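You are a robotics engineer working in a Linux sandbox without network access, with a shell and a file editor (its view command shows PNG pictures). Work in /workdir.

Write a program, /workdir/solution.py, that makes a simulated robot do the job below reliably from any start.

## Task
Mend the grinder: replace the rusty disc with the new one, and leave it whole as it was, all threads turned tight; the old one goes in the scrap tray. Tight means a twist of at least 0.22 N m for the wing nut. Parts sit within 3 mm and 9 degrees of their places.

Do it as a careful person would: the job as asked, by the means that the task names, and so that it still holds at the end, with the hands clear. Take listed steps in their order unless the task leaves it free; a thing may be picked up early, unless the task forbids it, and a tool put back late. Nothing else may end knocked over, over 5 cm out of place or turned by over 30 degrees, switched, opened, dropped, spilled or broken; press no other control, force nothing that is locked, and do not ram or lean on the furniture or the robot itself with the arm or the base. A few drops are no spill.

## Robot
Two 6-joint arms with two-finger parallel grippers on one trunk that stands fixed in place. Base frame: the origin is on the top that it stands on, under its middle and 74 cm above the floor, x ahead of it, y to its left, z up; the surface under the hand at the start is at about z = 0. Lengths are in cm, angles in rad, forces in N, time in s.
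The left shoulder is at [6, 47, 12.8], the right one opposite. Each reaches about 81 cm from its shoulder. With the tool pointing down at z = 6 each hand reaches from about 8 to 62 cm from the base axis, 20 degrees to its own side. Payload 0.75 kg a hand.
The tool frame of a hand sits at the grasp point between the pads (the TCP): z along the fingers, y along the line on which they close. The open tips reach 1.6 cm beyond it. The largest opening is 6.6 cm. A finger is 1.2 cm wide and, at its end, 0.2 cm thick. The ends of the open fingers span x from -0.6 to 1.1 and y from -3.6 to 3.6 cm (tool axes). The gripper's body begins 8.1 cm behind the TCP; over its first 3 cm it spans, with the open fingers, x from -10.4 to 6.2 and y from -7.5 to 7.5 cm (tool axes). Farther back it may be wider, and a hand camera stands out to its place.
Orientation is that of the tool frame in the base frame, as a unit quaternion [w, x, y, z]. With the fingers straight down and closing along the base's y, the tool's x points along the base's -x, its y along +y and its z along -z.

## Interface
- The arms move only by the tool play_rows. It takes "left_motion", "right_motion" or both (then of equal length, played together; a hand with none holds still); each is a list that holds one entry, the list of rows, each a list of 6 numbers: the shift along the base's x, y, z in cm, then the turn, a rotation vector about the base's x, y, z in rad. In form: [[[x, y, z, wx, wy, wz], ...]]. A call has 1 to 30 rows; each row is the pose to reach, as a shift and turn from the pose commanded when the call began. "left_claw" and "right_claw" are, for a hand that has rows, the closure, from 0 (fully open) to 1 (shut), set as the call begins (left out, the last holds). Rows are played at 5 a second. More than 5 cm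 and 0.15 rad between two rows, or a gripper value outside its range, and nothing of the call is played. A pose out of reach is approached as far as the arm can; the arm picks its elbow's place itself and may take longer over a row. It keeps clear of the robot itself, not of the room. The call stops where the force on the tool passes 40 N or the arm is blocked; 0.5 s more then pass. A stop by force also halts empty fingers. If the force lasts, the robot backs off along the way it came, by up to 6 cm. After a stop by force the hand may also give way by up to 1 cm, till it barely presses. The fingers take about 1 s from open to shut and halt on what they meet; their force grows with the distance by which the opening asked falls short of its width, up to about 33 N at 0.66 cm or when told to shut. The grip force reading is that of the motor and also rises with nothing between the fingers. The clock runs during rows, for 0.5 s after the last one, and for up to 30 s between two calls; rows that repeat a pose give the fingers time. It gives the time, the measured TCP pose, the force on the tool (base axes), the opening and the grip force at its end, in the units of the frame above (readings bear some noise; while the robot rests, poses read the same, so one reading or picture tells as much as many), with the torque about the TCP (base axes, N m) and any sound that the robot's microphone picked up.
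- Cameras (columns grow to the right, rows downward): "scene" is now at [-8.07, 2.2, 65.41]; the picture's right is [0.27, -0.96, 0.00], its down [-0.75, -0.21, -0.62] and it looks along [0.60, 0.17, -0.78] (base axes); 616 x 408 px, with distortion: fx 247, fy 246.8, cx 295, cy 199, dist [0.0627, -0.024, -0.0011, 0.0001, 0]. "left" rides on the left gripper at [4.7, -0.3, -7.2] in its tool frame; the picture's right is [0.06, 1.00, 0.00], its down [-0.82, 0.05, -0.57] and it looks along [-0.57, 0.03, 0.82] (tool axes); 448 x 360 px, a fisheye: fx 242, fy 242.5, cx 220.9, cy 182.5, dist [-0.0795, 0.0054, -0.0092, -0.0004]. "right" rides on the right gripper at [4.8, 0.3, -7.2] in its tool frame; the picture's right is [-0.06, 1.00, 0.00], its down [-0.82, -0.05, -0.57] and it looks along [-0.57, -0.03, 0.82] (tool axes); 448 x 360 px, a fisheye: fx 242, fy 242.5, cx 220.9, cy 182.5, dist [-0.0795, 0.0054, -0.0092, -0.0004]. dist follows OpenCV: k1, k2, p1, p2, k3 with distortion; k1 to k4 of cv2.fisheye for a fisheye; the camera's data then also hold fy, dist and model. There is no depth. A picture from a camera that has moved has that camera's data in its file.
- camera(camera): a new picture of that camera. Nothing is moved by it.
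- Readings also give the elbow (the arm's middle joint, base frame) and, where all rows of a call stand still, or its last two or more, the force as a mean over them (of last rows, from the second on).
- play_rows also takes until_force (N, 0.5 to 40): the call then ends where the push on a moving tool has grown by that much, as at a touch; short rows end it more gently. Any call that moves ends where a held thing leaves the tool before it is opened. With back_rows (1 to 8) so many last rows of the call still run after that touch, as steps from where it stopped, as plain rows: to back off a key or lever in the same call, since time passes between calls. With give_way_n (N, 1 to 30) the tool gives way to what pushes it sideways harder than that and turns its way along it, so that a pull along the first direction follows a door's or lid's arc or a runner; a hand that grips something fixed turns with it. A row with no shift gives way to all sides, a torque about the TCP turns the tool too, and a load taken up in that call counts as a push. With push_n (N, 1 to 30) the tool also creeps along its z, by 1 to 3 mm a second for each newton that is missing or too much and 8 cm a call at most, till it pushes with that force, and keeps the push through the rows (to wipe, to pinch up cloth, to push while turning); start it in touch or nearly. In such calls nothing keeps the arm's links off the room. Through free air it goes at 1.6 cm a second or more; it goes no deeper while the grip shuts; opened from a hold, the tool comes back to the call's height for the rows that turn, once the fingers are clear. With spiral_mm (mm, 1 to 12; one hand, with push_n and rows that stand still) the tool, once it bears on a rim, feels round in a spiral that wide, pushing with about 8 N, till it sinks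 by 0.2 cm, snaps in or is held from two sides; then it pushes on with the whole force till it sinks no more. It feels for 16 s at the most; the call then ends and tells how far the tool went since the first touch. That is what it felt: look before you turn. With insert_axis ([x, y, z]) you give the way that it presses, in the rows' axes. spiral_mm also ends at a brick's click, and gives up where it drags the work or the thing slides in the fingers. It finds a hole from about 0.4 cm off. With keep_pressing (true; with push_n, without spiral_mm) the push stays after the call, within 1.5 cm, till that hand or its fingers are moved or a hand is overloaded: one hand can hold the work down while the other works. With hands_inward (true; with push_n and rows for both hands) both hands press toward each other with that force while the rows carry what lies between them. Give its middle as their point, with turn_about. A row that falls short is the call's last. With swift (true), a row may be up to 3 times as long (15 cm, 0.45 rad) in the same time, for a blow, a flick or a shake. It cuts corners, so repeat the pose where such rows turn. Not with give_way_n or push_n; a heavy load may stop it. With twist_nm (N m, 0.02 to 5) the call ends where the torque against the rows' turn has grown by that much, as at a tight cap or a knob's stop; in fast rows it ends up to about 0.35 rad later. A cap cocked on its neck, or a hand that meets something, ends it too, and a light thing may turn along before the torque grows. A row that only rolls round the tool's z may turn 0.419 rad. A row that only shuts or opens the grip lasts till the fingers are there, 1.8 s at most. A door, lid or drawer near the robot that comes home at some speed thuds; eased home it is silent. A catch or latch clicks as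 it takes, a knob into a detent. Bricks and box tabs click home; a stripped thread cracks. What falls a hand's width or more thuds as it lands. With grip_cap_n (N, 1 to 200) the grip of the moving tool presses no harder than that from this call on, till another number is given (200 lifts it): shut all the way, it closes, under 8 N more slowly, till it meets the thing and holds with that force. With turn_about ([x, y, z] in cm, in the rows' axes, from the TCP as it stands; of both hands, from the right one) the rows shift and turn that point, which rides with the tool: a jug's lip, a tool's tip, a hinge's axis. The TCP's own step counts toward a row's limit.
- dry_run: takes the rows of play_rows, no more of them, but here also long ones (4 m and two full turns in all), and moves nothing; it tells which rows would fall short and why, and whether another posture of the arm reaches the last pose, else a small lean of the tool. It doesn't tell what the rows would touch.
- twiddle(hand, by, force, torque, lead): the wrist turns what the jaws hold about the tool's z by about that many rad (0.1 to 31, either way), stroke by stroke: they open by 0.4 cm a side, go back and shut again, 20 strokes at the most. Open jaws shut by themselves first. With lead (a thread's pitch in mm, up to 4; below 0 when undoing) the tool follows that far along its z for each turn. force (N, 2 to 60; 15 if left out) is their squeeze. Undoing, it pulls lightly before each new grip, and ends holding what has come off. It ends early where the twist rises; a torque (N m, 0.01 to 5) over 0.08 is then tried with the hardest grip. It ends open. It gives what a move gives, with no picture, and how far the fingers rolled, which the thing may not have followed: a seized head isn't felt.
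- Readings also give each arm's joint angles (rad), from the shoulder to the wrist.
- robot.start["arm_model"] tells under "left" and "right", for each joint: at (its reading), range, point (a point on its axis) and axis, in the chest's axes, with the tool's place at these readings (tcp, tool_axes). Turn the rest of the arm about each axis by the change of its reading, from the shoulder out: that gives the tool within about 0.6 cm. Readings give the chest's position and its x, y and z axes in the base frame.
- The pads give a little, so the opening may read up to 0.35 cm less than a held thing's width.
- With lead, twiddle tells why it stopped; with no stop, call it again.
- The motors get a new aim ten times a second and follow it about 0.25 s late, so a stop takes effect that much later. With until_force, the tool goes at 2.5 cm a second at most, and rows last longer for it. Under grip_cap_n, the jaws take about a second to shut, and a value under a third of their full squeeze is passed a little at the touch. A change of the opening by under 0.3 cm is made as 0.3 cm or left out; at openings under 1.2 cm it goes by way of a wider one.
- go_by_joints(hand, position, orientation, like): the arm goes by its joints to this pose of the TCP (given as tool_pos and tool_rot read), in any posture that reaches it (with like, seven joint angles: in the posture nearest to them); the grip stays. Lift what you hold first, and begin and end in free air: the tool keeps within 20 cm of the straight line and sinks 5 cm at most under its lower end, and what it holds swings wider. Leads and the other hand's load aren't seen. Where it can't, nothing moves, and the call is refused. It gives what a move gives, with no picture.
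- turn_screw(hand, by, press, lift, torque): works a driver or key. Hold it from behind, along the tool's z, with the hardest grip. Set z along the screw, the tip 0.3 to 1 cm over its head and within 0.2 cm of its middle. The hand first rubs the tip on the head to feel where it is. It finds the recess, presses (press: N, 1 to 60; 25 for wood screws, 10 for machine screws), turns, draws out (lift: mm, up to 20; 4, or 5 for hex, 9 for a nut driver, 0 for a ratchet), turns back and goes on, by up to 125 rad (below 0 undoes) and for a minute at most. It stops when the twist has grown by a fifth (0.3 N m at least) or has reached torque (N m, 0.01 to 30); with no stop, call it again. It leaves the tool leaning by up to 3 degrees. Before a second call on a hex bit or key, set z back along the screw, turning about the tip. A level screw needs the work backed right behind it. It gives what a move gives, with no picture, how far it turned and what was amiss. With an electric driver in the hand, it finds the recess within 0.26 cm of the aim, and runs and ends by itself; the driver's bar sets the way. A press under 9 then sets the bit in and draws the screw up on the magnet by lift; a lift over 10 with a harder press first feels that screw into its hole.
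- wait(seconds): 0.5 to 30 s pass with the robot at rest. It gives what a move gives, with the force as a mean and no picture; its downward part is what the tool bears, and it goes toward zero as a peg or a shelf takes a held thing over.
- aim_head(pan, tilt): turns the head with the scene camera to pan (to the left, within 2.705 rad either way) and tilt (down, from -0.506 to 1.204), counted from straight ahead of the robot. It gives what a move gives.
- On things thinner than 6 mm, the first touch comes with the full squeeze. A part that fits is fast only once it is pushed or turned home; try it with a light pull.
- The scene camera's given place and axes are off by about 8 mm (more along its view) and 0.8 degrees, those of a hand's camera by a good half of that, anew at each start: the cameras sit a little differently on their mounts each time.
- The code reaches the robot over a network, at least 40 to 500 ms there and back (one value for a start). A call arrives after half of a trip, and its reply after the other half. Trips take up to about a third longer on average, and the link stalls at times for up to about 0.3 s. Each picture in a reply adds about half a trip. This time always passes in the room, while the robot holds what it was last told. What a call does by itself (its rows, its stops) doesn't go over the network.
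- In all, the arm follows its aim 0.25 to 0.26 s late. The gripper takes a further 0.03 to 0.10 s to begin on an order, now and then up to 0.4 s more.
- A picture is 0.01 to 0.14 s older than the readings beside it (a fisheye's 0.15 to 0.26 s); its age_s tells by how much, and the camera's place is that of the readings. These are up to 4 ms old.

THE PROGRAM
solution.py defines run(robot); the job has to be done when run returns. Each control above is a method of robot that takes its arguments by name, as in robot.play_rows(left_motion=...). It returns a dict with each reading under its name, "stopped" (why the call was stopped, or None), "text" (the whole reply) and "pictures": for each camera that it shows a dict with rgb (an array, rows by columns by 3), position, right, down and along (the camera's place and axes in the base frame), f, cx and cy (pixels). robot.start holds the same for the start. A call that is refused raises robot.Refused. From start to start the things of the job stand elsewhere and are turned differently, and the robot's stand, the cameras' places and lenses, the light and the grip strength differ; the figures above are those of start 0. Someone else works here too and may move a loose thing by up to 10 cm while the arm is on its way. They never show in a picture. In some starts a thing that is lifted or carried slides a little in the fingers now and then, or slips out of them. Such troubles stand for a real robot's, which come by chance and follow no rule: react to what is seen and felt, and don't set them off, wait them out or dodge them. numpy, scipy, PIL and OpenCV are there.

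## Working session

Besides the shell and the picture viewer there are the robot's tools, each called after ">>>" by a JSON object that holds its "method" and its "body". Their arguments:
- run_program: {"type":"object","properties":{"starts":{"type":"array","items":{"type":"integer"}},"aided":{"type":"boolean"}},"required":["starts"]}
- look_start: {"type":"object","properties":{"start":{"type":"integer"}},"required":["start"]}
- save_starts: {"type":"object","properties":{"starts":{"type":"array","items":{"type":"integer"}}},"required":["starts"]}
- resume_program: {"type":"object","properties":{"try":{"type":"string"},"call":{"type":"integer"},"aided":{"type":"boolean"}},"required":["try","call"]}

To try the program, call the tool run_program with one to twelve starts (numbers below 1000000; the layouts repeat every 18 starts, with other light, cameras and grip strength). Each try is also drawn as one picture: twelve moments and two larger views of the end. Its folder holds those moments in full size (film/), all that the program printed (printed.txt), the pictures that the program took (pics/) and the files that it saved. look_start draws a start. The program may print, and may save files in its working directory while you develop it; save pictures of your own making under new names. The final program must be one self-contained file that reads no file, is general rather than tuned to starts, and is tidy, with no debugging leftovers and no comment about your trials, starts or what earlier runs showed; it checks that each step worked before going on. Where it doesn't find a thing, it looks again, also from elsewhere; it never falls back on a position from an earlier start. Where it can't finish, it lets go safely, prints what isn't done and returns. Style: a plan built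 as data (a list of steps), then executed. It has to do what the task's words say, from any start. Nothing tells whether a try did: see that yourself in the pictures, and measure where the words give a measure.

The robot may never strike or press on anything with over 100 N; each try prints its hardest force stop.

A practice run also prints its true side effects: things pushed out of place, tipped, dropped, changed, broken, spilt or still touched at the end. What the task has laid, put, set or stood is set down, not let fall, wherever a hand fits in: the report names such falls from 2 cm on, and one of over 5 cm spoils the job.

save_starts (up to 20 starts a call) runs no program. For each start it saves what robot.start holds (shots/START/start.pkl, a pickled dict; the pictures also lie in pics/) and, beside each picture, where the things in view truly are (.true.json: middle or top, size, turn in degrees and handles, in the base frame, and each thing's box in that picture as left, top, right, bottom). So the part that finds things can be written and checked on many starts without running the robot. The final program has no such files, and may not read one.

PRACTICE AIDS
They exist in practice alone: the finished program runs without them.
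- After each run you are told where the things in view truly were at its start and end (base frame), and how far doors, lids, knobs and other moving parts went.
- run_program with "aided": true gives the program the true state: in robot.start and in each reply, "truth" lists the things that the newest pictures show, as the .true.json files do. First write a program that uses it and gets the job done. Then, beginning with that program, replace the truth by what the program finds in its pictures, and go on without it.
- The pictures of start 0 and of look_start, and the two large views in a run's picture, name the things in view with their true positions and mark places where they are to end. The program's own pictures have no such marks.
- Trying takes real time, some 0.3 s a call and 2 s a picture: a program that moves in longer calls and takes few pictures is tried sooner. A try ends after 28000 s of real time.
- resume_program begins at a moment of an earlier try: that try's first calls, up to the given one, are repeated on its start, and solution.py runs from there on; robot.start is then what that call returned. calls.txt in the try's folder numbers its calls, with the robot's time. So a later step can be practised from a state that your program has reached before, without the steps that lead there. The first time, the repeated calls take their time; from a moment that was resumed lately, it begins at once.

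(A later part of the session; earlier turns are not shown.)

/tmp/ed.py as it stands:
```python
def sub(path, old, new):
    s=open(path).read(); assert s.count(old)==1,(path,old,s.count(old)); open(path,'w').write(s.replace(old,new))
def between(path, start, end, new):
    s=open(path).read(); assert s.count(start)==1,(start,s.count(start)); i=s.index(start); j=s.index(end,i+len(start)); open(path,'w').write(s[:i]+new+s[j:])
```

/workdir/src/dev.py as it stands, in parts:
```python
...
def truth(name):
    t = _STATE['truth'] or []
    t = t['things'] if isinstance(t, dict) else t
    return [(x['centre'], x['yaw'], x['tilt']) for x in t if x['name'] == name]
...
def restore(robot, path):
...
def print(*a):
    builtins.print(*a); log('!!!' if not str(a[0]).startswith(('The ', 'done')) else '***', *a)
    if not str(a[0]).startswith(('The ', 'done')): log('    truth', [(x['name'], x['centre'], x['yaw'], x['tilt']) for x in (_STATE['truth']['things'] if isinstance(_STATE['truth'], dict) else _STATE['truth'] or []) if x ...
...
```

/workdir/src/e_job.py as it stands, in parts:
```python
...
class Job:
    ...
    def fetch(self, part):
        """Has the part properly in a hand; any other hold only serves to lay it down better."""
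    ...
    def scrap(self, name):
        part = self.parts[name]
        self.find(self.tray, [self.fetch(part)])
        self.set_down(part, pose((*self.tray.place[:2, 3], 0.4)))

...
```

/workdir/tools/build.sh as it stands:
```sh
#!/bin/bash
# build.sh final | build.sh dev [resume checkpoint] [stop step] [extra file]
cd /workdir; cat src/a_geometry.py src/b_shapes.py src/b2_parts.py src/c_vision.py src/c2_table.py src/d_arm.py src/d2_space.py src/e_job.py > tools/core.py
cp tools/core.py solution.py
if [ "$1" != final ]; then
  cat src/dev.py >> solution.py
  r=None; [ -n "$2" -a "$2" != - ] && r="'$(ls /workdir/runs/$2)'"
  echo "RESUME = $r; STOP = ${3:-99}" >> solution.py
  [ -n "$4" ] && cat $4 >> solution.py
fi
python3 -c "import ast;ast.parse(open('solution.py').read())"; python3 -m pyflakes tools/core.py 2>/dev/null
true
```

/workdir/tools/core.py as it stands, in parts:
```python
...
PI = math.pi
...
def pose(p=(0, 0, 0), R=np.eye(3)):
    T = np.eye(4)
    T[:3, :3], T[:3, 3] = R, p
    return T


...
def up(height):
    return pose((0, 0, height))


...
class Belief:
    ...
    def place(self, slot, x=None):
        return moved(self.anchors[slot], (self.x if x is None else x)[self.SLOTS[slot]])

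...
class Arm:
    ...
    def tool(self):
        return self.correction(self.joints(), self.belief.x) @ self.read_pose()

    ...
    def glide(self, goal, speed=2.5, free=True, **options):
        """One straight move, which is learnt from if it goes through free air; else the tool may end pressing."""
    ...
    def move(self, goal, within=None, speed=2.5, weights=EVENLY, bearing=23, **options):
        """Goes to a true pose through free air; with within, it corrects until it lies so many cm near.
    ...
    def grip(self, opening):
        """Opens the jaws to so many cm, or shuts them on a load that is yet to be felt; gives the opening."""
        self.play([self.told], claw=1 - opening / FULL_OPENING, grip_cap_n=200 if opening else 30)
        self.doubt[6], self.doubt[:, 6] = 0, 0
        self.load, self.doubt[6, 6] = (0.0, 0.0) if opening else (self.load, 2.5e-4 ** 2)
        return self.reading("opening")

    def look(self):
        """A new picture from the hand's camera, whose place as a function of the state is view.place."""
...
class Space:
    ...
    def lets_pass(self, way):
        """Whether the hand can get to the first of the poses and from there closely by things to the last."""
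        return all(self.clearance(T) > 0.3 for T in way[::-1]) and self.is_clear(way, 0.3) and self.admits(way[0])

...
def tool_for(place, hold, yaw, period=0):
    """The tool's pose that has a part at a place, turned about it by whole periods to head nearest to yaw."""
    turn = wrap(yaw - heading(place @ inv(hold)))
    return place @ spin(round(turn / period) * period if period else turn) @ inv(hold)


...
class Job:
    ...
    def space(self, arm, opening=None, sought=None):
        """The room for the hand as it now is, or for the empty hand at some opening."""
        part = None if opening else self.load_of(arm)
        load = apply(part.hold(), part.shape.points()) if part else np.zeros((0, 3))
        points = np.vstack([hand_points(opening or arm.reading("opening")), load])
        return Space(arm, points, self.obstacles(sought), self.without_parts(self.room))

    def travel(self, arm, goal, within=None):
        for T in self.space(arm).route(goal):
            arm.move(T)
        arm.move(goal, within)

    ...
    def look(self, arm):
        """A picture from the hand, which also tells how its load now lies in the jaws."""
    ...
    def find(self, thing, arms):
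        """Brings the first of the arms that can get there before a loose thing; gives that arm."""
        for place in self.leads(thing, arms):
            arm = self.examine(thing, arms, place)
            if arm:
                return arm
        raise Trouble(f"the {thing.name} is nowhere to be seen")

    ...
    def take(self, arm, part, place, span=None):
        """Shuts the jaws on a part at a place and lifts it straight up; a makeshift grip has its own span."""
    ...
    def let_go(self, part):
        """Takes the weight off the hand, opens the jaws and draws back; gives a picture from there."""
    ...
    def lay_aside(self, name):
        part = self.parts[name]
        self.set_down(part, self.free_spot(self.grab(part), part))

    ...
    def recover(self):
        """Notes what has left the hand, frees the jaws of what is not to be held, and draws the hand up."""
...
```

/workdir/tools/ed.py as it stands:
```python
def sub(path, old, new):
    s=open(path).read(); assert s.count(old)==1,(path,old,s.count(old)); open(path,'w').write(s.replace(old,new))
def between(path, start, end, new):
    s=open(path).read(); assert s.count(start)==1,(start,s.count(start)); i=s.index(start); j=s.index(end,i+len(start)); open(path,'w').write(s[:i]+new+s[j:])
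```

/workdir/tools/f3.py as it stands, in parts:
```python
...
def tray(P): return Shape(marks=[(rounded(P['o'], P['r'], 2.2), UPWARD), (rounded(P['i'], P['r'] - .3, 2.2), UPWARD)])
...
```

View /workdir/runs/047_start65/film.png

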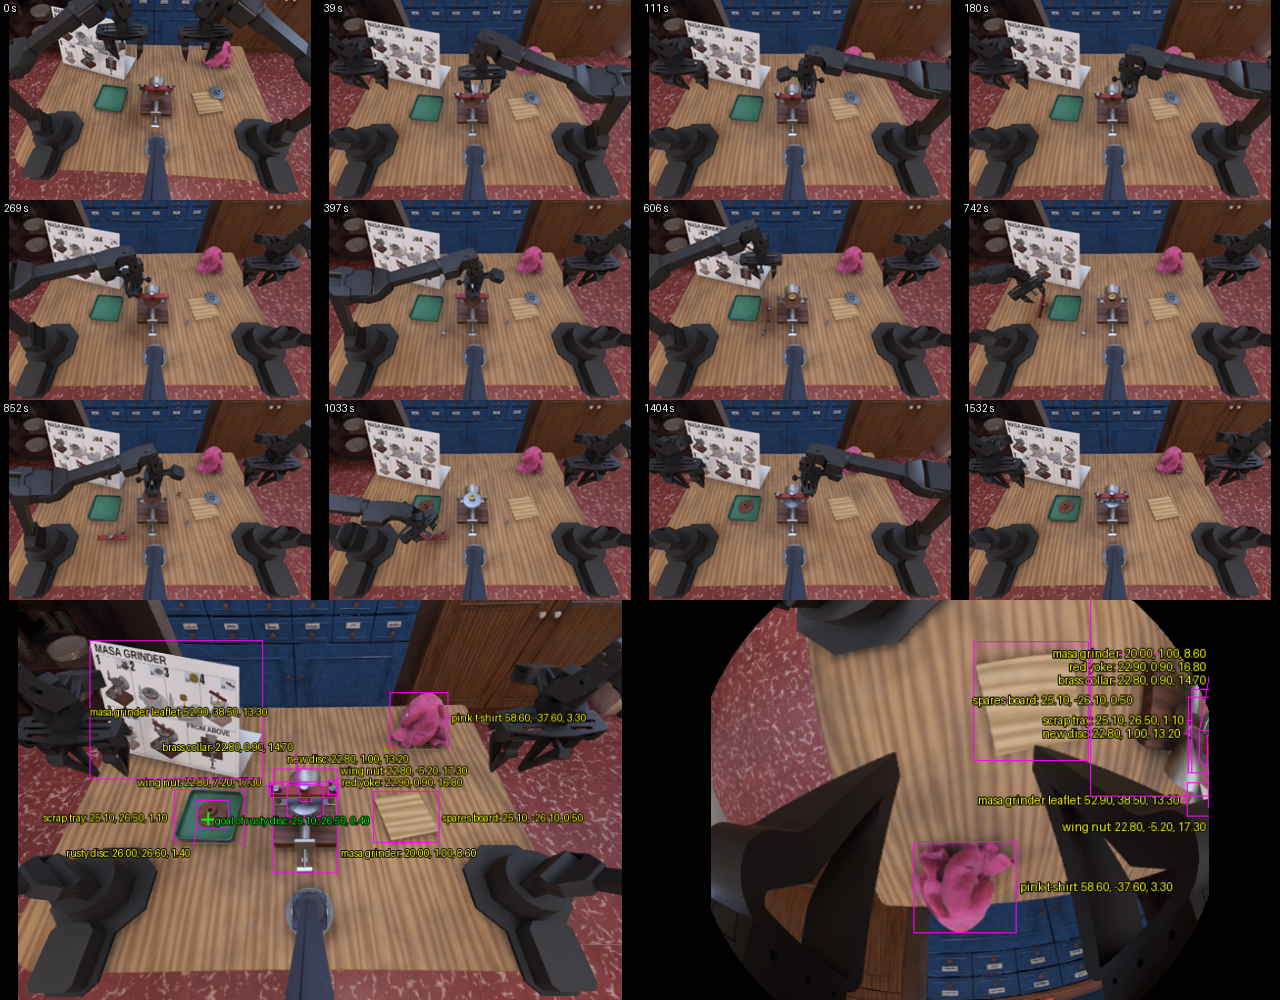

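```bash
cd /workdir; ls runs/047_start65/pics/*.png | sed 's/.*\///; s/.png//' | tr '\n' ' ' | cut -c1-1500; ls runs/047_start65; cat runs/047_start65/pics/190_*.json 2>/dev/null | head -c 600
```

```text
000_left 000_right 000_scene 005_scene 006_scene 010_left 013_left 016_left 022_right 025_right 028_right 032_right 034_right 117_scene 122_right 127_right 134_left 137_left 208_scene 212_left 218_left 223_left 225_left 242_left 245_left 247_left 251_scene 260_left 263_left 268_left 270_left 274_scene 281_left 286_left 291_left 293_left 298_scene 306_left 311_left 317_left 324_left 329_left 334_left 336_left 340_scene 344_left 349_left 354_left 357_left 360_left 362_left 367_scene 372_left 377_left 384_right 386_right 390_scene 394_right 399_right 405_left 407_left 415_left 417_left 422_left 423_scene 425_left 430_right 433_right 435_right 443_right 445_right 454_right 458_right 462_right 465_right 467_right 475_right 477_right 481_right 485_right 490_left 493_left 495_left 500_left 502_left 506_scene 511_left 516_left 522_left 526_left 528_left 535_left 537_left 544_left 548_left 552_left 555_left 557_left 564_left 566_left 569_left 640_left 644_right 647_right 649_right 656_right 658_right 663_right 736_right 738_scene 
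calls.txt
film
film.png
pics
printed.txt
solution.py
```

```bash
cd /workdir && python3 - <<'E'
from PIL import Image, ImageDraw
import numpy as np
ns=[225,242,245,247,260,270,281,286,293,311,317,324,336,344,349,354,362,372,377,500]
im=Image.new('RGB',(5*300,4*241))
for k,n in enumerate(ns):
    a=Image.open(f'runs/047_start65/pics/{n}_left.png').convert('RGB').resize((300,241)); ImageDraw.Draw(a).text((4,4),str(n),fill=(255,255,0)); im.paste(a,(k%5*300,k//5*241))
im.save('view/s65.png')
E
sed -n 222,300p runs/047_start65/calls.txt | awk '{printf "%s:%s%s ",$1,$2,substr($4,1,1)}'
```

```text
222:477.7p 223:480.9p 224:484.7p 225:487.8p 226:487.9c 227:490.9p 228:491.0c 229:493.7p 230:494.9p 231:497.3p 232:497.4c 233:500.5p 234:501.3p 235:502.5p 236:505.4p 237:506.7p 238:509.8p 239:510.0c 240:542.9p 241:547.7p 242:550.5p 243:550.7c 244:552.2p 245:555.2p 246:560.4p 247:563.5p 248:563.6c 249:566.5p 250:566.6c 251:569.3p 252:570.5p 253:573.0p 254:573.1c 255:575.8p 256:576.6p 257:577.7p 258:580.5p 259:581.8p 260:584.1p 261:586.8p 262:586.9c 263:606.1p 264:612.6p 265:615.6p 266:615.8c 267:617.3p 268:620.5p 269:624.5p 270:631.1p 271:634.4p 272:634.5c 273:637.9p 274:638.9p 275:641.9p 276:645.5p 277:648.6p 278:648.7c 279:668.0p 280:669.9p 281:672.7p 282:672.9c 283:674.4p 284:677.4p 285:680.4p 286:683.6p 287:683.8c 288:686.6p 289:686.7c 290:689.3p 291:690.5p 292:692.8p 293:692.9c 294:697.1p 295:700.7p 296:704.0p 297:704.1c 298:707.4p 299:709.0p 300:710.1p 
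```

View /workdir/view/s65.png

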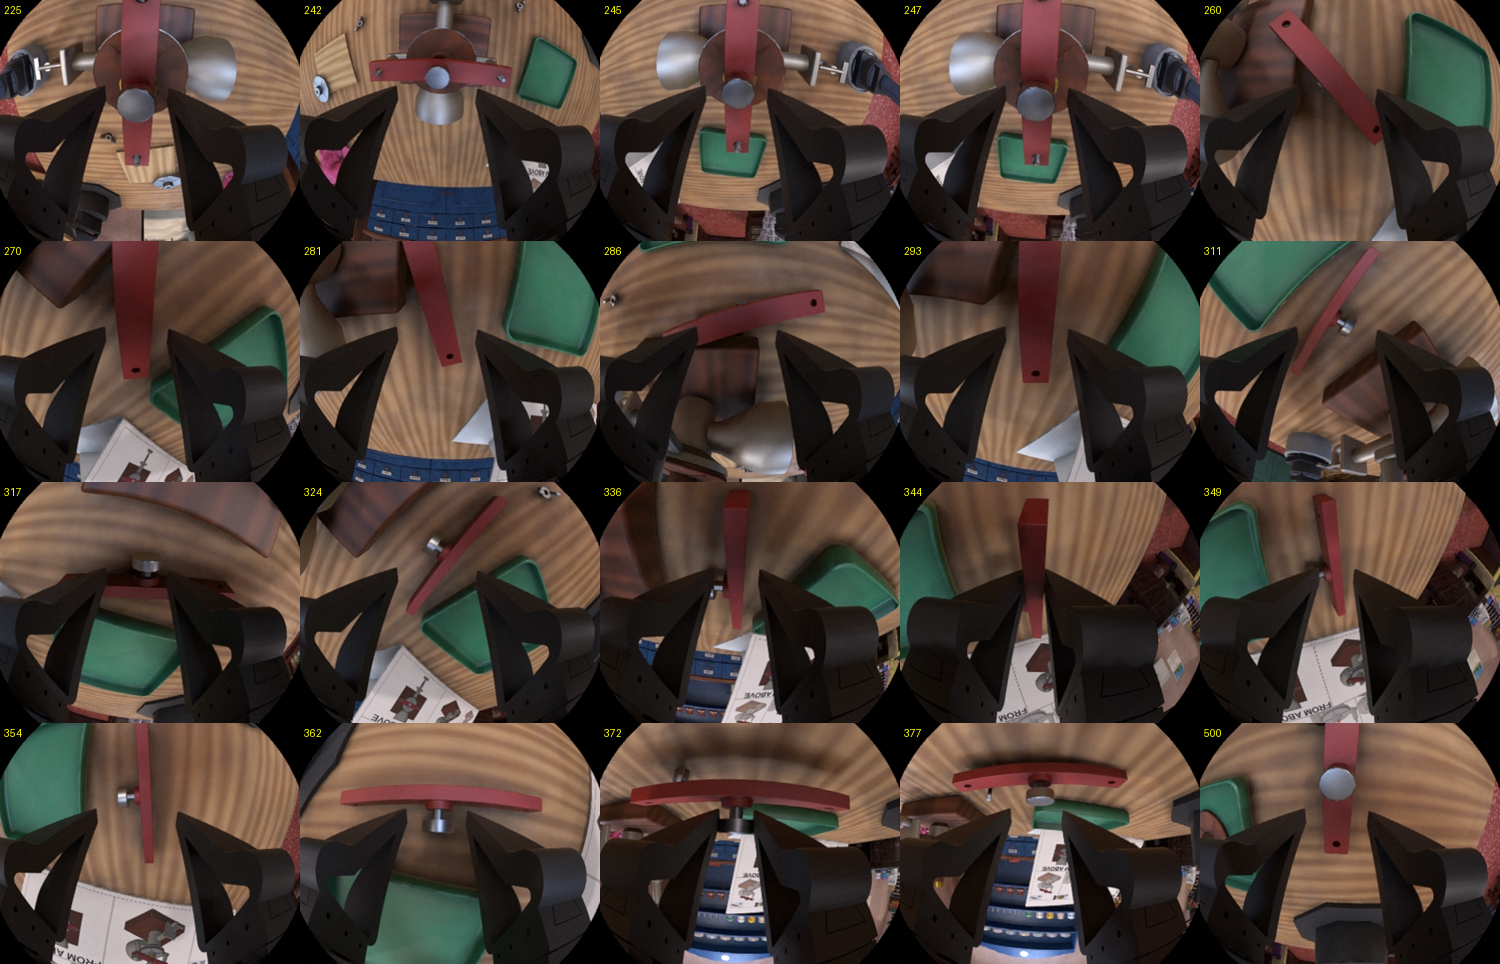

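```bash
cd /workdir && cat > /tmp/x.py <<'E'
def run(robot):
    job, done = restore(robot, RESUME); _STATE['truth'] = robot.start.get('truth'); _STATE['job'] = job
    part = job.parts['red yoke']
    builtins.print([(p.name, p.seated, None if p.place is None else p.place[:3,3].round(1)) for p in job.parts.values()])
    for off in (2.5, 3.5, 4.3, 5.2):
        try:
            if part.arm or part.seated: job.lay_aside('red yoke')
            arm = job.find(part, [job.arms['left']])
            T = job.belief.place('thing')
            grips = [g for g in (tool_for(T @ pose((0, s * off, 0)), part.grasp, yaw, PI) for s in (1, -1) for yaw in (0, 1.5)) if job.space(arm, 4, part).lets_pass([up(3) @ g, g])]
            g = grips[0]; arm.grip(4); job.travel(arm, up(2) @ g, 0.15); arm.move(g, 0.1, 0.5)
            job.take(arm, part, T, 2.15)
            arm.look(); a = truth('red yoke')
            arm.move(up(9) @ arm.tool()); arm.look(); b = truth('red yoke')
            arm.move(up(-9) @ arm.tool()); arm.look(); c = truth('red yoke')
            builtins.print(off, a, b, c)
            arm.glide(up(-3) @ arm.tool(), 0.25, free=False, until_force=5); job.let_go(part)
        except Trouble as e:
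            builtins.print(off, e, truth('red yoke')); job.recover()
E
tools/build.sh dev 030_start35/cp_226.pkl 99 /tmp/x.py
```

```text
(no output)
```

>>> {"method": "resume_program", "body": {"try": "030_start35", "call": 226, "aided": true}}

```text
start 35: the program ran to its end; ended at 590 s after 81 calls; force stops 0; side effects: none; picture: runs/048_start35/film.png
truly, at the start (base frame, cm): new disc middle [34.2, -18.8, 1.9], turned -10.0 degrees; brass collar middle [22.8, 1.0, 14.7], turned -90.0 degrees; red yoke middle [22.8, 1.0, 16.8], turned -90.0 degrees; wing nut middle [22.8, 7.2, 17.3], turned -90.0 degrees; wing nut middle [22.8, -5.2, 17.3], turned -90.0 degrees; rusty disc middle [22.8, 1.0, 13.2], turned -90.0 degrees; mill scrap top [29.4, 31.6, 0.4], turned -108.0 degrees; masa grinder middle [20.0, 1.0, 8.6], turned -90.0 degrees; spares board middle [30.5, -20.4, 0.5], turned -59.0 degrees; scrap tray middle [29.4, 31.6, 1.1], turned -108.0 degrees; masa grinder leaflet middle [55.2, 40.7, 13.3], turned -92.0 degrees
truly, at the end (base frame, cm): new disc middle [34.2, -18.8, 1.9], turned -10.0 degrees; brass collar middle [17.9, -21.2, 0.5], turned -179.0 degrees; red yoke middle [13.0, 18.5, 1.5], turned 2.0 degrees; wing nut middle [27.3, 17.4, 1.0], turned -21.0 degrees; wing nut middle [12.9, -15.5, 1.0], turned -21.0 degrees; rusty disc middle [22.8, 1.0, 13.2], turned -90.0 degrees; mill scrap top [29.4, 31.6, 0.4], turned -108.0 degrees; masa grinder middle [20.0, 1.0, 8.6], turned -90.0 degrees; scrap tray middle [29.4, 31.6, 1.1], turned -108.0 degrees; spares board middle [30.5, -20.4, 0.5], turned -59.0 degrees; pink t-shirt middle [58.6, -37.6, 3.3], its own corners (two of the hem, then the upper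 outer ends) [[49.3, -39.8, 0.6], [57.9, -41.7, 0.2], [66.4, -44.7, 0.2], [54.7, -28.3, 0.1]], the middle of its top edge [67.5, -34.1, 1.5], 22% lying open
[('new disc', False, None), ('rusty disc', True, None), ('brass collar', False, array([ 18. , -21.2,   0. ])), ('red yoke', False, array([14.1, 17.1,  0. ])), ('left nut', False, array([27.9, 17.4,  0. ])), ('right nut', False, array([ 13.1, -15.4,   0. ]))]
2.5 [([13.6, 17.1, 2.4], 1.0, 1)] [([13.6, 17.2, 11.2], 1.0, 1)] [([13.6, 17.4, 2.2], 1.0, 1)]
3.5 [([13.4, 17.8, 2.3], 1.0, 0)] [([13.4, 18.0, 11.1], 1.0, 1)] [([13.3, 17.9, 2.1], 1.0, 1)]
4.3 [([13.4, 18.1, 2.3], 1.0, 0)] [([13.3, 18.2, 11.4], 1.0, 0)] [([13.2, 18.4, 2.4], 1.0, 0)]
5.2 [([13.2, 18.7, 2.5], 2.0, 0)] [([13.1, 18.6, 11.0], 2.0, 0)] [([12.9, 18.4, 2.2], 2.0, 0)]
```

```bash
cd /workdir && python3 - <<'E'
import sys; sys.path.insert(0,'tools')
from ed import *
sub('src/e_job.py','''        self.find(self.tray, [self.fetch(part)])
''','''        arm, self.tray.place = self.fetch(part), None
        self.find(self.tray, [arm])
''')
from PIL import Image, ImageDraw
import glob
fs=sorted(glob.glob('runs/047_start66/pics/*_right.png'))[-12:]
im=Image.new('RGB',(4*336,3*270))
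for k,f in enumerate(fs):
    a=Image.open(f).convert('RGB').resize((336,270)); ImageDraw.Draw(a).text((4,4),f[-13:-4],fill=(255,255,0)); im.paste(a,(k%4*336,k//4*270))
im.save('view/s66.png')
E
```

```text
(no output)
```

View /workdir/view/s66.png

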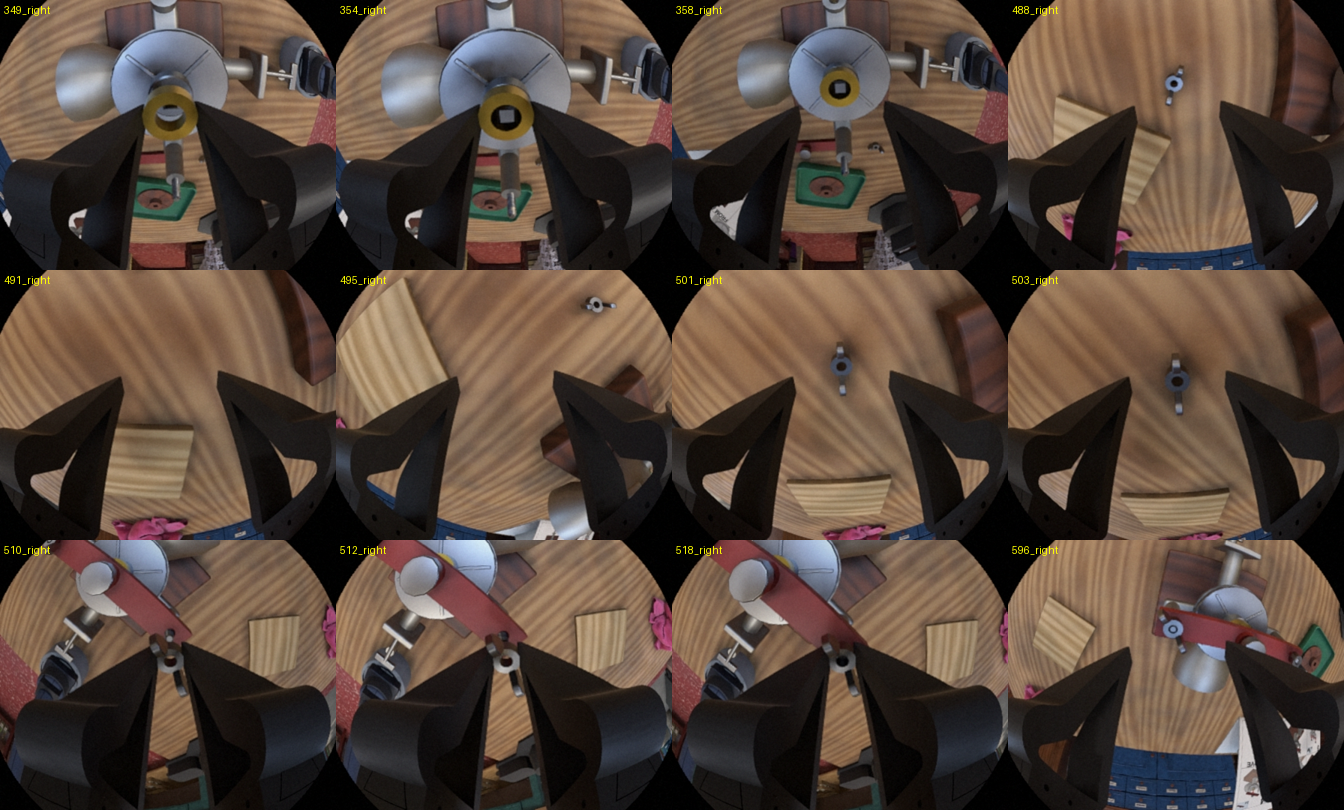

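```bash
cd /workdir && tools/build.sh final && python3 tools/lint.py | grep -v "^shadow"; cp solution.py keep/v6b.py; rm -rf keep/src_v6b; cp -r src keep/src_v6b
```

```text
unused top ['run']
unused def run
1762 lines
```

>>> {"method": "run_program", "body": {"starts": [73,74,75,76,77,78,79,80,81,82,83,84]}}

```text
start 73: the program ran to its end; ended at 1158 s after 561 calls; force stops 0; side effects: none; picture: runs/049_start73/film.png
truly, at the start (base frame, cm): new disc middle [21.1, -21.4, 1.7], turned -79.0 degrees; brass collar middle [22.8, 1.0, 14.7], turned -90.0 degrees; red yoke middle [22.8, 1.0, 16.8], turned -90.0 degrees; wing nut middle [22.8, 7.2, 17.3], turned -90.0 degrees; wing nut middle [22.8, -5.2, 17.3], turned -90.0 degrees; rusty disc middle [22.8, 1.0, 13.2], turned -90.0 degrees; mill scrap top [33.5, 27.0, 0.4], turned -77.0 degrees; masa grinder middle [20.0, 1.0, 8.6], turned -90.0 degrees; scrap tray middle [33.5, 27.0, 1.1], turned -77.0 degrees; spares board middle [29.0, -27.9, 0.5], turned -83.0 degrees; masa grinder leaflet middle [56.9, 39.7, 13.3], turned -97.0 degrees
truly, at the end (base frame, cm): new disc middle [22.8, 1.0, 13.2], turned 0.0 degrees; brass collar middle [22.8, 1.0, 14.7], turned -90.0 degrees; red yoke middle [22.7, 1.0, 16.8], turned -90.0 degrees; wing nut middle [22.8, 7.2, 17.3], turned 63.0 degrees; wing nut middle [22.8, -5.2, 17.3], turned -156.0 degrees; rusty disc middle [33.3, 27.3, 1.4], turned 0.0 degrees; mill scrap top [33.5, 27.0, 0.4], turned -77.0 degrees; spares board middle [29.0, -27.9, 0.5], turned -83.0 degrees; scrap tray middle [33.5, 27.0, 1.1], turned -77.0 degrees; masa grinder leaflet middle [56.9, 39.7, 13.3], turned -97.0 degrees; masa grinder middle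 [20.0, 1.0, 8.6], turned -90.0 degrees; pink t-shirt middle [58.6, -37.6, 3.3], its own corners (two of the hem, then the upper outer ends) [[49.3, -39.8, 0.6], [57.9, -41.7, 0.2], [66.4, -44.7, 0.2], [54.7, -28.3, 0.1]], the middle of its top edge [67.5, -34.1, 1.5], 22% lying open
The left nut is tight at 0.34 N m.
The right nut is tight at 0.33 N m.
The grinder is mended.

start 74: the program ran to its end; ended at 1181 s after 529 calls; force stops 0; side effects: none; picture: runs/049_start74/film.png
truly, at the start (base frame, cm): new disc middle [28.3, -20.7, 1.9], turned 169.0 degrees; brass collar middle [22.8, 1.0, 14.7], turned -90.0 degrees; red yoke middle [22.8, 1.0, 16.8], turned -90.0 degrees; wing nut middle [22.8, 7.2, 17.3], turned -90.0 degrees; wing nut middle [22.8, -5.2, 17.3], turned -90.0 degrees; rusty disc middle [22.8, 1.0, 13.2], turned -90.0 degrees; mill scrap top [36.0, 30.2, 0.4], turned -55.0 degrees; masa grinder middle [20.0, 1.0, 8.6], turned -90.0 degrees; spares board middle [34.8, -21.2, 0.5], turned -104.0 degrees; scrap tray middle [36.0, 30.2, 1.1], turned -55.0 degrees
truly, at the end (base frame, cm): new disc middle [22.8, 0.9, 13.2], turned -90.0 degrees; brass collar middle [22.8, 0.8, 14.7], turned -91.0 degrees; red yoke middle [22.8, 0.9, 16.8], turned -90.0 degrees; wing nut middle [22.9, 7.1, 17.3], turned 66.0 degrees; wing nut middle [22.8, -5.3, 17.3], turned -168.0 degrees; rusty disc middle [35.9, 30.2, 1.4], turned 0.0 degrees; mill scrap top [36.0, 30.2, 0.4], turned -55.0 degrees; scrap tray middle [36.0, 30.2, 1.1], turned -55.0 degrees; spares board middle [34.8, -21.2, 0.5], turned -104.0 degrees; masa grinder middle [20.0, 1.0, 8.6], turned -90.0 degrees; masa grinder leaflet middle [59.6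, 41.3, 13.3], turned -90.0 degrees; pink t-shirt middle [58.6, -37.6, 3.3], its own corners (two of the hem, then the upper outer ends) [[49.3, -39.8, 0.6], [57.9, -41.7, 0.2], [66.4, -44.7, 0.2], [54.7, -28.3, 0.1]], the middle of its top edge [67.5, -34.1, 1.5], 22% lying open
The left nut is tight at 0.35 N m.
The right nut is tight at 0.42 N m.
The grinder is mended.

start 75: the program ran to its end; ended at 1047 s after 534 calls; force stops 0; side effects: none; picture: runs/049_start75/film.png
truly, at the start (base frame, cm): new disc middle [18.9, -29.7, 1.7], turned -59.0 degrees; brass collar middle [22.8, 1.0, 14.7], turned -90.0 degrees; red yoke middle [22.8, 1.0, 16.8], turned -90.0 degrees; wing nut middle [22.8, 7.2, 17.3], turned -90.0 degrees; wing nut middle [22.8, -5.2, 17.3], turned -90.0 degrees; rusty disc middle [22.8, 1.0, 13.2], turned -90.0 degrees; mill scrap top [26.4, 34.2, 0.4], turned -123.0 degrees; masa grinder middle [20.0, 1.0, 8.6], turned -90.0 degrees; spares board middle [27.0, -26.5, 0.5], turned -89.0 degrees; scrap tray middle [26.4, 34.2, 1.1], turned -123.0 degrees
truly, at the end (base frame, cm): new disc middle [22.8, 1.0, 13.2], turned 1.0 degrees; brass collar middle [22.8, 1.0, 14.7], turned -113.0 degrees; red yoke middle [22.7, 0.9, 16.8], turned -90.0 degrees; wing nut middle [22.8, 7.2, 17.3], turned 68.0 degrees; wing nut middle [22.8, -5.2, 17.3], turned -154.0 degrees; rusty disc middle [26.6, 34.3, 1.4], turned 0.0 degrees; mill scrap top [26.4, 34.2, 0.4], turned -123.0 degrees; scrap tray middle [26.4, 34.2, 1.1], turned -123.0 degrees; spares board middle [27.0, -26.5, 0.5], turned -89.0 degrees; masa grinder leaflet middle [56.4, 38.5, 13.3], turned -93.0 degrees; masa grinder middle [20.0,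 1.0, 8.6], turned -90.0 degrees; pink t-shirt middle [58.6, -37.6, 3.3], its own corners (two of the hem, then the upper outer ends) [[49.3, -39.8, 0.6], [57.9, -41.7, 0.2], [66.4, -44.7, 0.2], [54.7, -28.3, 0.1]], the middle of its top edge [67.5, -34.1, 1.5], 22% lying open
fit brass collar: the brass collar is no longer where it was
The left nut is tight at 0.35 N m.
The right nut is tight at 0.37 N m.
The grinder is mended.

start 76: the program ran to its end; ended at 1017 s after 515 calls; force stops 0; side effects: none; picture: runs/049_start76/film.png
truly, at the start (base frame, cm): new disc middle [35.2, -21.0, 1.7], turned 50.0 degrees; brass collar middle [22.8, 1.0, 14.7], turned -90.0 degrees; red yoke middle [22.8, 1.0, 16.8], turned -90.0 degrees; wing nut middle [22.8, 7.2, 17.3], turned -90.0 degrees; wing nut middle [22.8, -5.2, 17.3], turned -90.0 degrees; rusty disc middle [22.8, 1.0, 13.2], turned -90.0 degrees; mill scrap top [24.5, 24.3, 0.4], turned -104.0 degrees; masa grinder middle [20.0, 1.0, 8.6], turned -90.0 degrees; scrap tray middle [24.5, 24.3, 1.1], turned -104.0 degrees; spares board middle [31.5, -28.1, 0.5], turned -98.0 degrees; masa grinder leaflet middle [53.9, 37.3, 13.3], turned -102.0 degrees
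truly, at the end (base frame, cm): new disc middle [22.8, 1.0, 13.2], turned -180.0 degrees; brass collar middle [22.8, 1.1, 14.7], turned -80.0 degrees; red yoke middle [22.8, 1.0, 16.8], turned -90.0 degrees; wing nut middle [22.8, 7.2, 17.3], turned 62.0 degrees; wing nut middle [22.8, -5.2, 17.3], turned -178.0 degrees; rusty disc middle [24.5, 24.4, 1.4], turned -1.0 degrees; mill scrap top [24.5, 24.3, 0.4], turned -104.0 degrees; scrap tray middle [24.5, 24.3, 1.1], turned -104.0 degrees; spares board middle [31.5, -28.1, 0.5], turned -98.0 degrees; masa grinder leaflet middle [53.9, 37.3, 13.3], turned -102.0 degrees; masa grinder middle [20.0, 1.0, 8.6], turned -90.0 degrees
The left nut is tight at 0.37 N m.
The right nut is tight at 0.37 N m.
The grinder is mended.

start 77: the program ran to its end; ended at 1230 s after 548 calls; force stops 0; side effects: none; picture: runs/049_start77/film.png
truly, at the start (base frame, cm): new disc middle [22.7, -28.0, 1.9], turned 30.0 degrees; brass collar middle [22.8, 1.0, 14.7], turned -90.0 degrees; red yoke middle [22.8, 1.0, 16.8], turned -90.0 degrees; wing nut middle [22.8, 7.2, 17.3], turned -90.0 degrees; wing nut middle [22.8, -5.2, 17.3], turned -90.0 degrees; rusty disc middle [22.8, 1.0, 13.2], turned -90.0 degrees; mill scrap top [27.9, 32.6, 0.4], turned -95.0 degrees; masa grinder middle [20.0, 1.0, 8.6], turned -90.0 degrees; scrap tray middle [27.9, 32.6, 1.1], turned -95.0 degrees; spares board middle [29.6, -26.2, 0.5], turned -92.0 degrees; masa grinder leaflet middle [60.1, 38.9, 13.3], turned -89.0 degrees
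truly, at the end (base frame, cm): new disc middle [22.8, 0.9, 13.2], turned 89.0 degrees; brass collar middle [22.8, 0.9, 14.7], turned 22.0 degrees; red yoke middle [22.8, 0.9, 16.8], turned -90.0 degrees; wing nut middle [22.9, 7.2, 17.3], turned 46.0 degrees; wing nut middle [22.8, -5.2, 17.3], turned -166.0 degrees; rusty disc middle [28.3, 32.4, 1.4], turned 0.0 degrees; mill scrap top [27.9, 32.6, 0.4], turned -95.0 degrees; scrap tray middle [27.9, 32.6, 1.1], turned -95.0 degrees; spares board middle [29.6, -26.2, 0.5], turned -92.0 degrees; masa grinder middle [20.0, 1.0, 8.6], turned -90.0 degrees; masa grinder leaflet middle [60.1, 38.9, 13.3], turned -89.0 degrees; pink t-shirt middle [58.6, -37.6, 3.3], its own corners (two of the hem, then the upper outer ends) [[49.3, -39.8, 0.6], [57.9, -41.7, 0.2], [66.4, -44.7, 0.2], [54.7, -28.3, 0.1]], the middle of its top edge [67.5, -34.1, 1.5], 22% lying open
lay_aside brass collar: the right arm was stopped: stopped in row 5 (right hand): the held thing left the tool; the commanded pose is now the measured one
screw_on left nut: the left nut is no longer where it was
The left nut is tight at 0.34 N m.
The right nut is tight at 0.45 N m.
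The grinder is mended.

start 78: the program ran to its end; ended at 1435 s after 688 calls; force stops 0; side effects: none; picture: runs/049_start78/film.png
truly, at the start (base frame, cm): new disc middle [21.1, -28.4, 1.8], turned 31.0 degrees; brass collar middle [22.8, 1.0, 14.7], turned -90.0 degrees; red yoke middle [22.8, 1.0, 16.8], turned -90.0 degrees; wing nut middle [22.8, 7.2, 17.3], turned -90.0 degrees; wing nut middle [22.8, -5.2, 17.3], turned -90.0 degrees; rusty disc middle [22.8, 1.0, 13.2], turned -90.0 degrees; mill scrap top [25.9, 25.3, 0.4], turned -101.0 degrees; masa grinder middle [20.0, 1.0, 8.6], turned -90.0 degrees; spares board middle [27.0, -20.9, 0.5], turned -81.0 degrees; scrap tray middle [25.9, 25.3, 1.1], turned -101.0 degrees
truly, at the end (base frame, cm): new disc middle [22.8, 1.0, 13.2], turned 90.0 degrees; brass collar middle [22.8, 0.9, 14.7], turned -89.0 degrees; red yoke middle [22.9, 0.9, 16.8], turned -90.0 degrees; wing nut middle [22.9, 7.2, 17.3], turned -120.0 degrees; wing nut middle [22.8, -5.2, 17.3], turned 21.0 degrees; rusty disc middle [26.1, 25.2, 1.4], turned -1.0 degrees; mill scrap top [25.9, 25.3, 0.4], turned -101.0 degrees; scrap tray middle [25.9, 25.3, 1.1], turned -101.0 degrees; spares board middle [27.0, -20.9, 0.5], turned -81.0 degrees; masa grinder leaflet middle [57.1, 39.6, 13.3], turned -92.0 degrees; masa grinder middle [20.0, 1.0, 8.6], turned -90.0 degrees; pink t-shirt middle [58.6, -37.6, 3.3], its own corners (two of the hem, then the upper outer ends) [[49.3, -39.8, 0.6], [57.9, -41.7, 0.2], [66.4, -44.7, 0.2], [54.7, -28.3, 0.1]], the middle of its top edge [67.5, -34.1, 1.5], 22% lying open
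screw_on left nut: the jaws did not close on the left nut
screw_on left nut: the left nut is not on its stud
screw_on left nut: the left nut does not lie as it was put
screw_on left nut: the left nut does not lie as it was put
screw_on left nut: the left nut did not take the thread
The left nut is tight at 0.39 N m.
The right nut is tight at 0.36 N m.
The grinder is mended.

start 79: the program ran to its end; ended at 1202 s after 550 calls; force stops 0; side effects: none; picture: runs/049_start79/film.png
truly, at the start (base frame, cm): new disc middle [33.4, -32.1, 1.0], turned -132.0 degrees; brass collar middle [22.8, 1.0, 14.7], turned -90.0 degrees; red yoke middle [22.8, 1.0, 16.8], turned -90.0 degrees; wing nut middle [22.8, 7.2, 17.3], turned -90.0 degrees; wing nut middle [22.8, -5.2, 17.3], turned -90.0 degrees; rusty disc middle [22.8, 1.0, 13.2], turned -90.0 degrees; mill scrap top [25.5, 23.8, 0.4], turned -78.0 degrees; masa grinder middle [20.0, 1.0, 8.6], turned -90.0 degrees; spares board middle [26.4, -18.9, 0.5], turned -116.0 degrees; scrap tray middle [25.5, 23.8, 1.1], turned -78.0 degrees; masa grinder leaflet middle [52.7, 39.4, 13.3], turned -91.0 degrees
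truly, at the end (base frame, cm): new disc middle [22.8, 1.0, 13.2], turned 1.0 degrees; brass collar middle [22.9, 1.1, 14.7], turned -90.0 degrees; red yoke middle [22.8, 1.0, 16.8], turned -90.0 degrees; wing nut middle [22.8, 7.2, 17.3], turned 60.0 degrees; wing nut middle [22.8, -5.2, 17.3], turned 19.0 degrees; rusty disc middle [25.7, 23.8, 1.4], turned -2.0 degrees; mill scrap top [25.5, 23.8, 0.4], turned -78.0 degrees; scrap tray middle [25.5, 23.8, 1.1], turned -78.0 degrees; spares board middle [26.4, -18.9, 0.5], turned -116.0 degrees; masa grinder leaflet middle [52.7, 39.4, 13.3], turned -91.0 degrees; masa grinder middle [20.0, 1.0, 8.6], turned -90.0 degrees; pink t-shirt middle [58.6, -37.6, 3.3], its own corners (two of the hem, then the upper outer ends) [[49.3, -39.8, 0.6], [57.9, -41.7, 0.2], [66.4, -44.7, 0.2], [54.7, -28.3, 0.1]], the middle of its top edge [67.5, -34.1, 1.5], 22% lying open
The left nut is tight at 0.38 N m.
The right nut is tight at 0.35 N m.
The grinder is mended.

start 80: the program ran to its end; ended at 1200 s after 550 calls; force stops 0; side effects: none; picture: runs/049_start80/film.png
truly, at the start (base frame, cm): new disc middle [29.4, -32.4, 1.9], turned 79.0 degrees; brass collar middle [22.8, 1.0, 14.7], turned -90.0 degrees; red yoke middle [22.8, 1.0, 16.8], turned -90.0 degrees; wing nut middle [22.8, 7.2, 17.3], turned -90.0 degrees; wing nut middle [22.8, -5.2, 17.3], turned -90.0 degrees; rusty disc middle [22.8, 1.0, 13.2], turned -90.0 degrees; mill scrap top [26.4, 29.6, 0.4], turned -69.0 degrees; masa grinder middle [20.0, 1.0, 8.6], turned -90.0 degrees; spares board middle [31.3, -24.7, 0.5], turned -67.0 degrees; scrap tray middle [26.4, 29.6, 1.1], turned -69.0 degrees; masa grinder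 leaflet middle [53.0, 37.7, 13.3], turned -97.0 degrees
truly, at the end (base frame, cm): new disc middle [22.8, 1.0, 13.2], turned -180.0 degrees; brass collar middle [22.8, 1.1, 14.7], turned -89.0 degrees; red yoke middle [22.8, 1.0, 16.8], turned -90.0 degrees; wing nut middle [22.8, 7.2, 17.3], turned 66.0 degrees; wing nut middle [22.8, -5.2, 17.3], turned -159.0 degrees; rusty disc middle [26.4, 29.7, 1.4], turned 0.0 degrees; mill scrap top [26.4, 29.6, 0.4], turned -69.0 degrees; scrap tray middle [26.4, 29.6, 1.1], turned -69.0 degrees; spares board middle [31.3, -24.7, 0.5], turned -67.0 degrees; masa grinder leaflet middle [53.0, 37.7, 13.3], turned -97.0 degrees; masa grinder middle [20.0, 1.0, 8.6], turned -90.0 degrees; pink t-shirt middle [58.6, -37.6, 3.3], its own corners (two of the hem, then the upper outer ends) [[49.3, -39.8, 0.6], [57.9, -41.7, 0.2], [66.4, -44.7, 0.2], [54.7, -28.3, 0.1]], the middle of its top edge [67.5, -34.1, 1.5], 22% lying open
lay_aside left nut: the left arm was stopped: stopped in row 11 (left hand): the held thing left the tool; the commanded pose is now the measured one
The left nut is tight at 0.35 N m.
The right nut is tight at 0.33 N m.
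The grinder is mended.

start 81: the program ran to its end; ended at 1044 s after 534 calls; force stops 0; side effects: none; picture: runs/049_start81/film.png
truly, at the start (base frame, cm): new disc middle [35.0, -28.9, 1.9], turned -103.0 degrees; brass collar middle [22.8, 1.0, 14.7], turned -90.0 degrees; red yoke middle [22.8, 1.0, 16.8], turned -90.0 degrees; wing nut middle [22.8, 7.2, 17.3], turned -90.0 degrees; wing nut middle [22.8, -5.2, 17.3], turned -90.0 degrees; rusty disc middle [22.8, 1.0, 13.2], turned -90.0 degrees; mill scrap top [27.2, 32.2, 0.4], turned -82.0 degrees; masa grinder middle [20.0, 1.0, 8.6], turned -90.0 degrees; spares board middle [29.2, -23.2, 0.5], turned -94.0 degrees; scrap tray middle [27.2, 32.2, 1.1], turned -82.0 degrees; masa grinder leaflet middle [53.8, 39.6, 13.3], turned -93.0 degrees
truly, at the end (base frame, cm): new disc middle [22.8, 1.0, 13.2], turned 1.0 degrees; brass collar middle [22.9, 1.0, 14.7], turned -101.0 degrees; red yoke middle [22.8, 1.0, 16.8], turned -90.0 degrees; wing nut middle [22.8, 7.2, 17.3], turned 64.0 degrees; wing nut middle [22.8, -5.2, 17.3], turned -179.0 degrees; rusty disc middle [27.5, 32.3, 1.4], turned -1.0 degrees; mill scrap top [27.2, 32.2, 0.4], turned -82.0 degrees; scrap tray middle [27.2, 32.2, 1.1], turned -82.0 degrees; spares board middle [29.2, -23.2, 0.5], turned -94.0 degrees; masa grinder leaflet middle [53.8, 39.6, 13.3], turned -93.0 degrees; masa grinder middle [20.0, 1.0, 8.6], turned -90.0 degrees; pink t-shirt middle [58.6, -37.6, 3.3], its own corners (two of the hem, then the upper outer ends) [[49.3, -39.8, 0.6], [57.9, -41.7, 0.2], [66.4, -44.7, 0.2], [54.7, -28.3, 0.1]], the middle of its top edge [67.5, -34.1, 1.5], 22% lying open
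The left nut is tight at 0.37 N m.
The right nut is tight at 0.35 N m.
The grinder is mended.

start 82: the program ran to its end; ended at 564 s after 327 calls; force stops 0; side effects: mill worn is still touched; picture: runs/049_start82/film.png
truly, at the start (base frame, cm): new disc middle [31.2, -28.2, 1.9], turned 124.0 degrees; brass collar middle [22.8, 1.0, 14.7], turned -90.0 degrees; red yoke middle [22.8, 1.0, 16.8], turned -90.0 degrees; wing nut middle [22.8, 7.2, 17.3], turned -90.0 degrees; wing nut middle [22.8, -5.2, 17.3], turned -90.0 degrees; rusty disc middle [22.8, 1.0, 13.2], turned -90.0 degrees; mill scrap top [25.3, 29.1, 0.4], turned -120.0 degrees; masa grinder middle [20.0, 1.0, 8.6], turned -90.0 degrees; spares board middle [30.5, -21.4, 0.5], turned -107.0 degrees; scrap tray middle [25.3, 29.1, 1.1], turned -120.0 degrees; masa grinder leaflet middle [52.5, 39.6, 13.3], turned -80.0 degrees
truly, at the end (base frame, cm): new disc middle [31.2, -28.2, 1.9], turned 124.0 degrees; brass collar middle [9.1, -15.8, 0.5], turned 180.0 degrees; red yoke middle [9.2, 21.1, 1.5], turned -1.0 degrees; wing nut middle [18.4, 17.1, 1.0], turned -23.0 degrees; wing nut middle [15.4, -18.6, 1.0], turned -25.0 degrees; rusty disc middle [21.1, 35.7, 23.9], turned -5.0 degrees; mill scrap top [25.4, 29.3, 0.4], turned -120.0 degrees; scrap tray middle [25.4, 29.3, 1.1], turned -120.0 degrees; spares board middle [30.5, -21.4, 0.5], turned -107.0 degrees; masa grinder leaflet middle [52.5, 39.6, 13.3], turned -80.0 degrees; masa grinder middle [20.0, 1.0, 8.6], turned -90.0 degrees; pink t-shirt middle [58.6, -37.6, 3.3], its own corners (two of the hem, then the upper outer ends) [[49.3, -39.8, 0.6], [57.9, -41.7, 0.2], [66.4, -44.7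, 0.2], [54.7, -28.3, 0.1]], the middle of its top edge [67.5, -34.1, 1.5], 22% lying open
scrap rusty disc: the left arm was stopped: stopped in row 11 (left hand): the held thing left the tool; the commanded pose is now the measured one
scrap rusty disc: there is no room to lay the rusty disc down
scrap rusty disc: there is no room to lay the rusty disc down
scrap rusty disc: there is no room to lay the rusty disc down
scrap rusty disc: there is no room to lay the rusty disc down
scrap rusty disc: there is no room to lay the rusty disc down
scrap rusty disc: there is no room to lay the rusty disc down
scrap rusty disc: there is no room to lay the rusty disc down
scrap rusty disc: there is no room to lay the rusty disc down
scrap rusty disc: there is no room to lay the rusty disc down
scrap rusty disc: there is no room to lay the rusty disc down
scrap rusty disc: there is no room to lay the rusty disc down
scrap rusty disc: there is no room to lay the rusty disc down
scrap rusty disc: there is no room to lay the rusty disc down
empty_hands: there is no room to lay the rusty disc down
empty_hands: there is no room to lay the rusty disc down
empty_hands: there is no room to lay the rusty disc down
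empty_hands: there is no room to lay the rusty disc down
empty_hands: there is no room to lay the rusty disc down
empty_hands: there is no room to lay the rusty disc down
empty_hands: there is no room to lay the rusty disc down
empty_hands: there is no room to lay the rusty disc down
empty_hands: there is no room to lay the rusty disc down
empty_hands: there is no room to lay the rusty disc down
empty_hands: there is no room to lay the rusty disc down
empty_hands: there is no room to lay the rusty disc down
empty_hands: there is no room to lay the rusty disc down
empty_hands: there is no room to lay the rusty disc down
Not done: scrap rusty disc; fit new disc; fit brass collar; fit red yoke; screw_on left nut; screw_on right nut; check_scrap rusty disc; withdraw

start 83: the program ran to its end; ended at 1166 s after 535 calls; force stops 0; side effects: none; picture: runs/049_start83/film.png
truly, at the start (base frame, cm): new disc middle [30.7, -32.4, 1.8], turned 4.0 degrees; brass collar middle [22.8, 1.0, 14.7], turned -90.0 degrees; red yoke middle [22.8, 1.0, 16.8], turned -90.0 degrees; wing nut middle [22.8, 7.2, 17.3], turned -90.0 degrees; wing nut middle [22.8, -5.2, 17.3], turned -90.0 degrees; rusty disc middle [22.8, 1.0, 13.2], turned -90.0 degrees; mill scrap top [25.0, 25.6, 0.4], turned -97.0 degrees; masa grinder middle [20.0, 1.0, 8.6], turned -90.0 degrees; spares board middle [25.1, -26.1, 0.5], turned -78.0 degrees; scrap tray middle [25.0, 25.6, 1.1], turned -97.0 degrees; masa grinder leaflet middle [52.9, 38.5, 13.3], turned -106.0 degrees
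truly, at the end (base frame, cm): new disc middle [22.8, 1.0, 13.2], turned 90.0 degrees; brass collar middle [22.8, 1.1, 14.7], turned -89.0 degrees; red yoke middle [22.8, 0.9, 16.8], turned -90.0 degrees; wing nut middle [22.8, 7.2, 17.3], turned 70.0 degrees; wing nut middle [22.8, -5.2, 17.3], turned -164.0 degrees; rusty disc middle [25.1, 25.7, 1.4], turned -2.0 degrees; mill scrap top [25.0, 25.6, 0.4], turned -97.0 degrees; spares board middle [25.1, -26.0, 0.5], turned -78.0 degrees; scrap tray middle [25.0, 25.6, 1.1], turned -97.0 degrees; masa grinder leaflet middle [52.9, 38.5, 13.3], turned -106.0 degrees; masa grinder middle [20.0, 1.0, 8.6], turned -90.0 degrees; pink t-shirt middle [58.6, -37.6, 3.3], its own corners (two of the hem, then the upper outer ends) [[49.3, -39.8, 0.6], [57.9, -41.7, 0.2], [66.4, -44.7, 0.2], [54.7, -28.3, 0.1]], the middle of its top edge [67.5, -34.1, 1.5], 22% lying open
The left nut is tight at 0.33 N m.
The right nut is tight at 0.45 N m.
The grinder is mended.

start 84: the program ran to its end; ended at 1046 s after 528 calls; force stops 0; side effects: none; picture: runs/049_start84/film.png
truly, at the start (base frame, cm): new disc middle [34.6, -30.8, 1.9], turned 107.0 degrees; brass collar middle [22.8, 1.0, 14.7], turned -90.0 degrees; red yoke middle [22.8, 1.0, 16.8], turned -90.0 degrees; wing nut middle [22.8, 7.2, 17.3], turned -90.0 degrees; wing nut middle [22.8, -5.2, 17.3], turned -90.0 degrees; rusty disc middle [22.8, 1.0, 13.2], turned -90.0 degrees; mill scrap top [27.3, 31.2, 0.4], turned -106.0 degrees; masa grinder middle [20.0, 1.0, 8.6], turned -90.0 degrees; spares board middle [33.4, -26.0, 0.5], turned -119.0 degrees; scrap tray middle [27.3, 31.2, 1.1], turned -106.0 degrees
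truly, at the end (base frame, cm): new disc middle [22.9, 0.9, 13.2], turned 180.0 degrees; brass collar middle [22.8, 1.0, 14.7], turned -90.0 degrees; red yoke middle [22.9, 0.9, 16.8], turned -91.0 degrees; wing nut middle [22.9, 7.1, 17.3], turned 43.0 degrees; wing nut middle [22.8, -5.3, 17.3], turned -151.0 degrees; rusty disc middle [27.1, 31.5, 1.4], turned 0.0 degrees; mill scrap top [27.3, 31.2, 0.4], turned -106.0 degrees; scrap tray middle [27.3, 31.2, 1.1], turned -106.0 degrees; spares board middle [33.4, -26.0, 0.5], turned -119.0 degrees; masa grinder leaflet middle [58.0, 39.5, 13.3], turned -89.0 degrees; masa grinder middle [20.0, 1.0, 8.6], turned -91.0 degrees; pink t-shirt middle [58.6, -37.6, 3.3], its own corners (two of the hem, then the upper outer ends) [[49.3, -39.8, 0.6], [57.9, -41.7, 0.2], [66.4, -44.7, 0.2], [54.7, -28.3, 0.1]], the middle of its top edge [67.5, -34.1, 1.5], 22% lying open
The left nut is tight at 0.37 N m.
The right nut is tight at 0.35 N m.
The grinder is mended.
```

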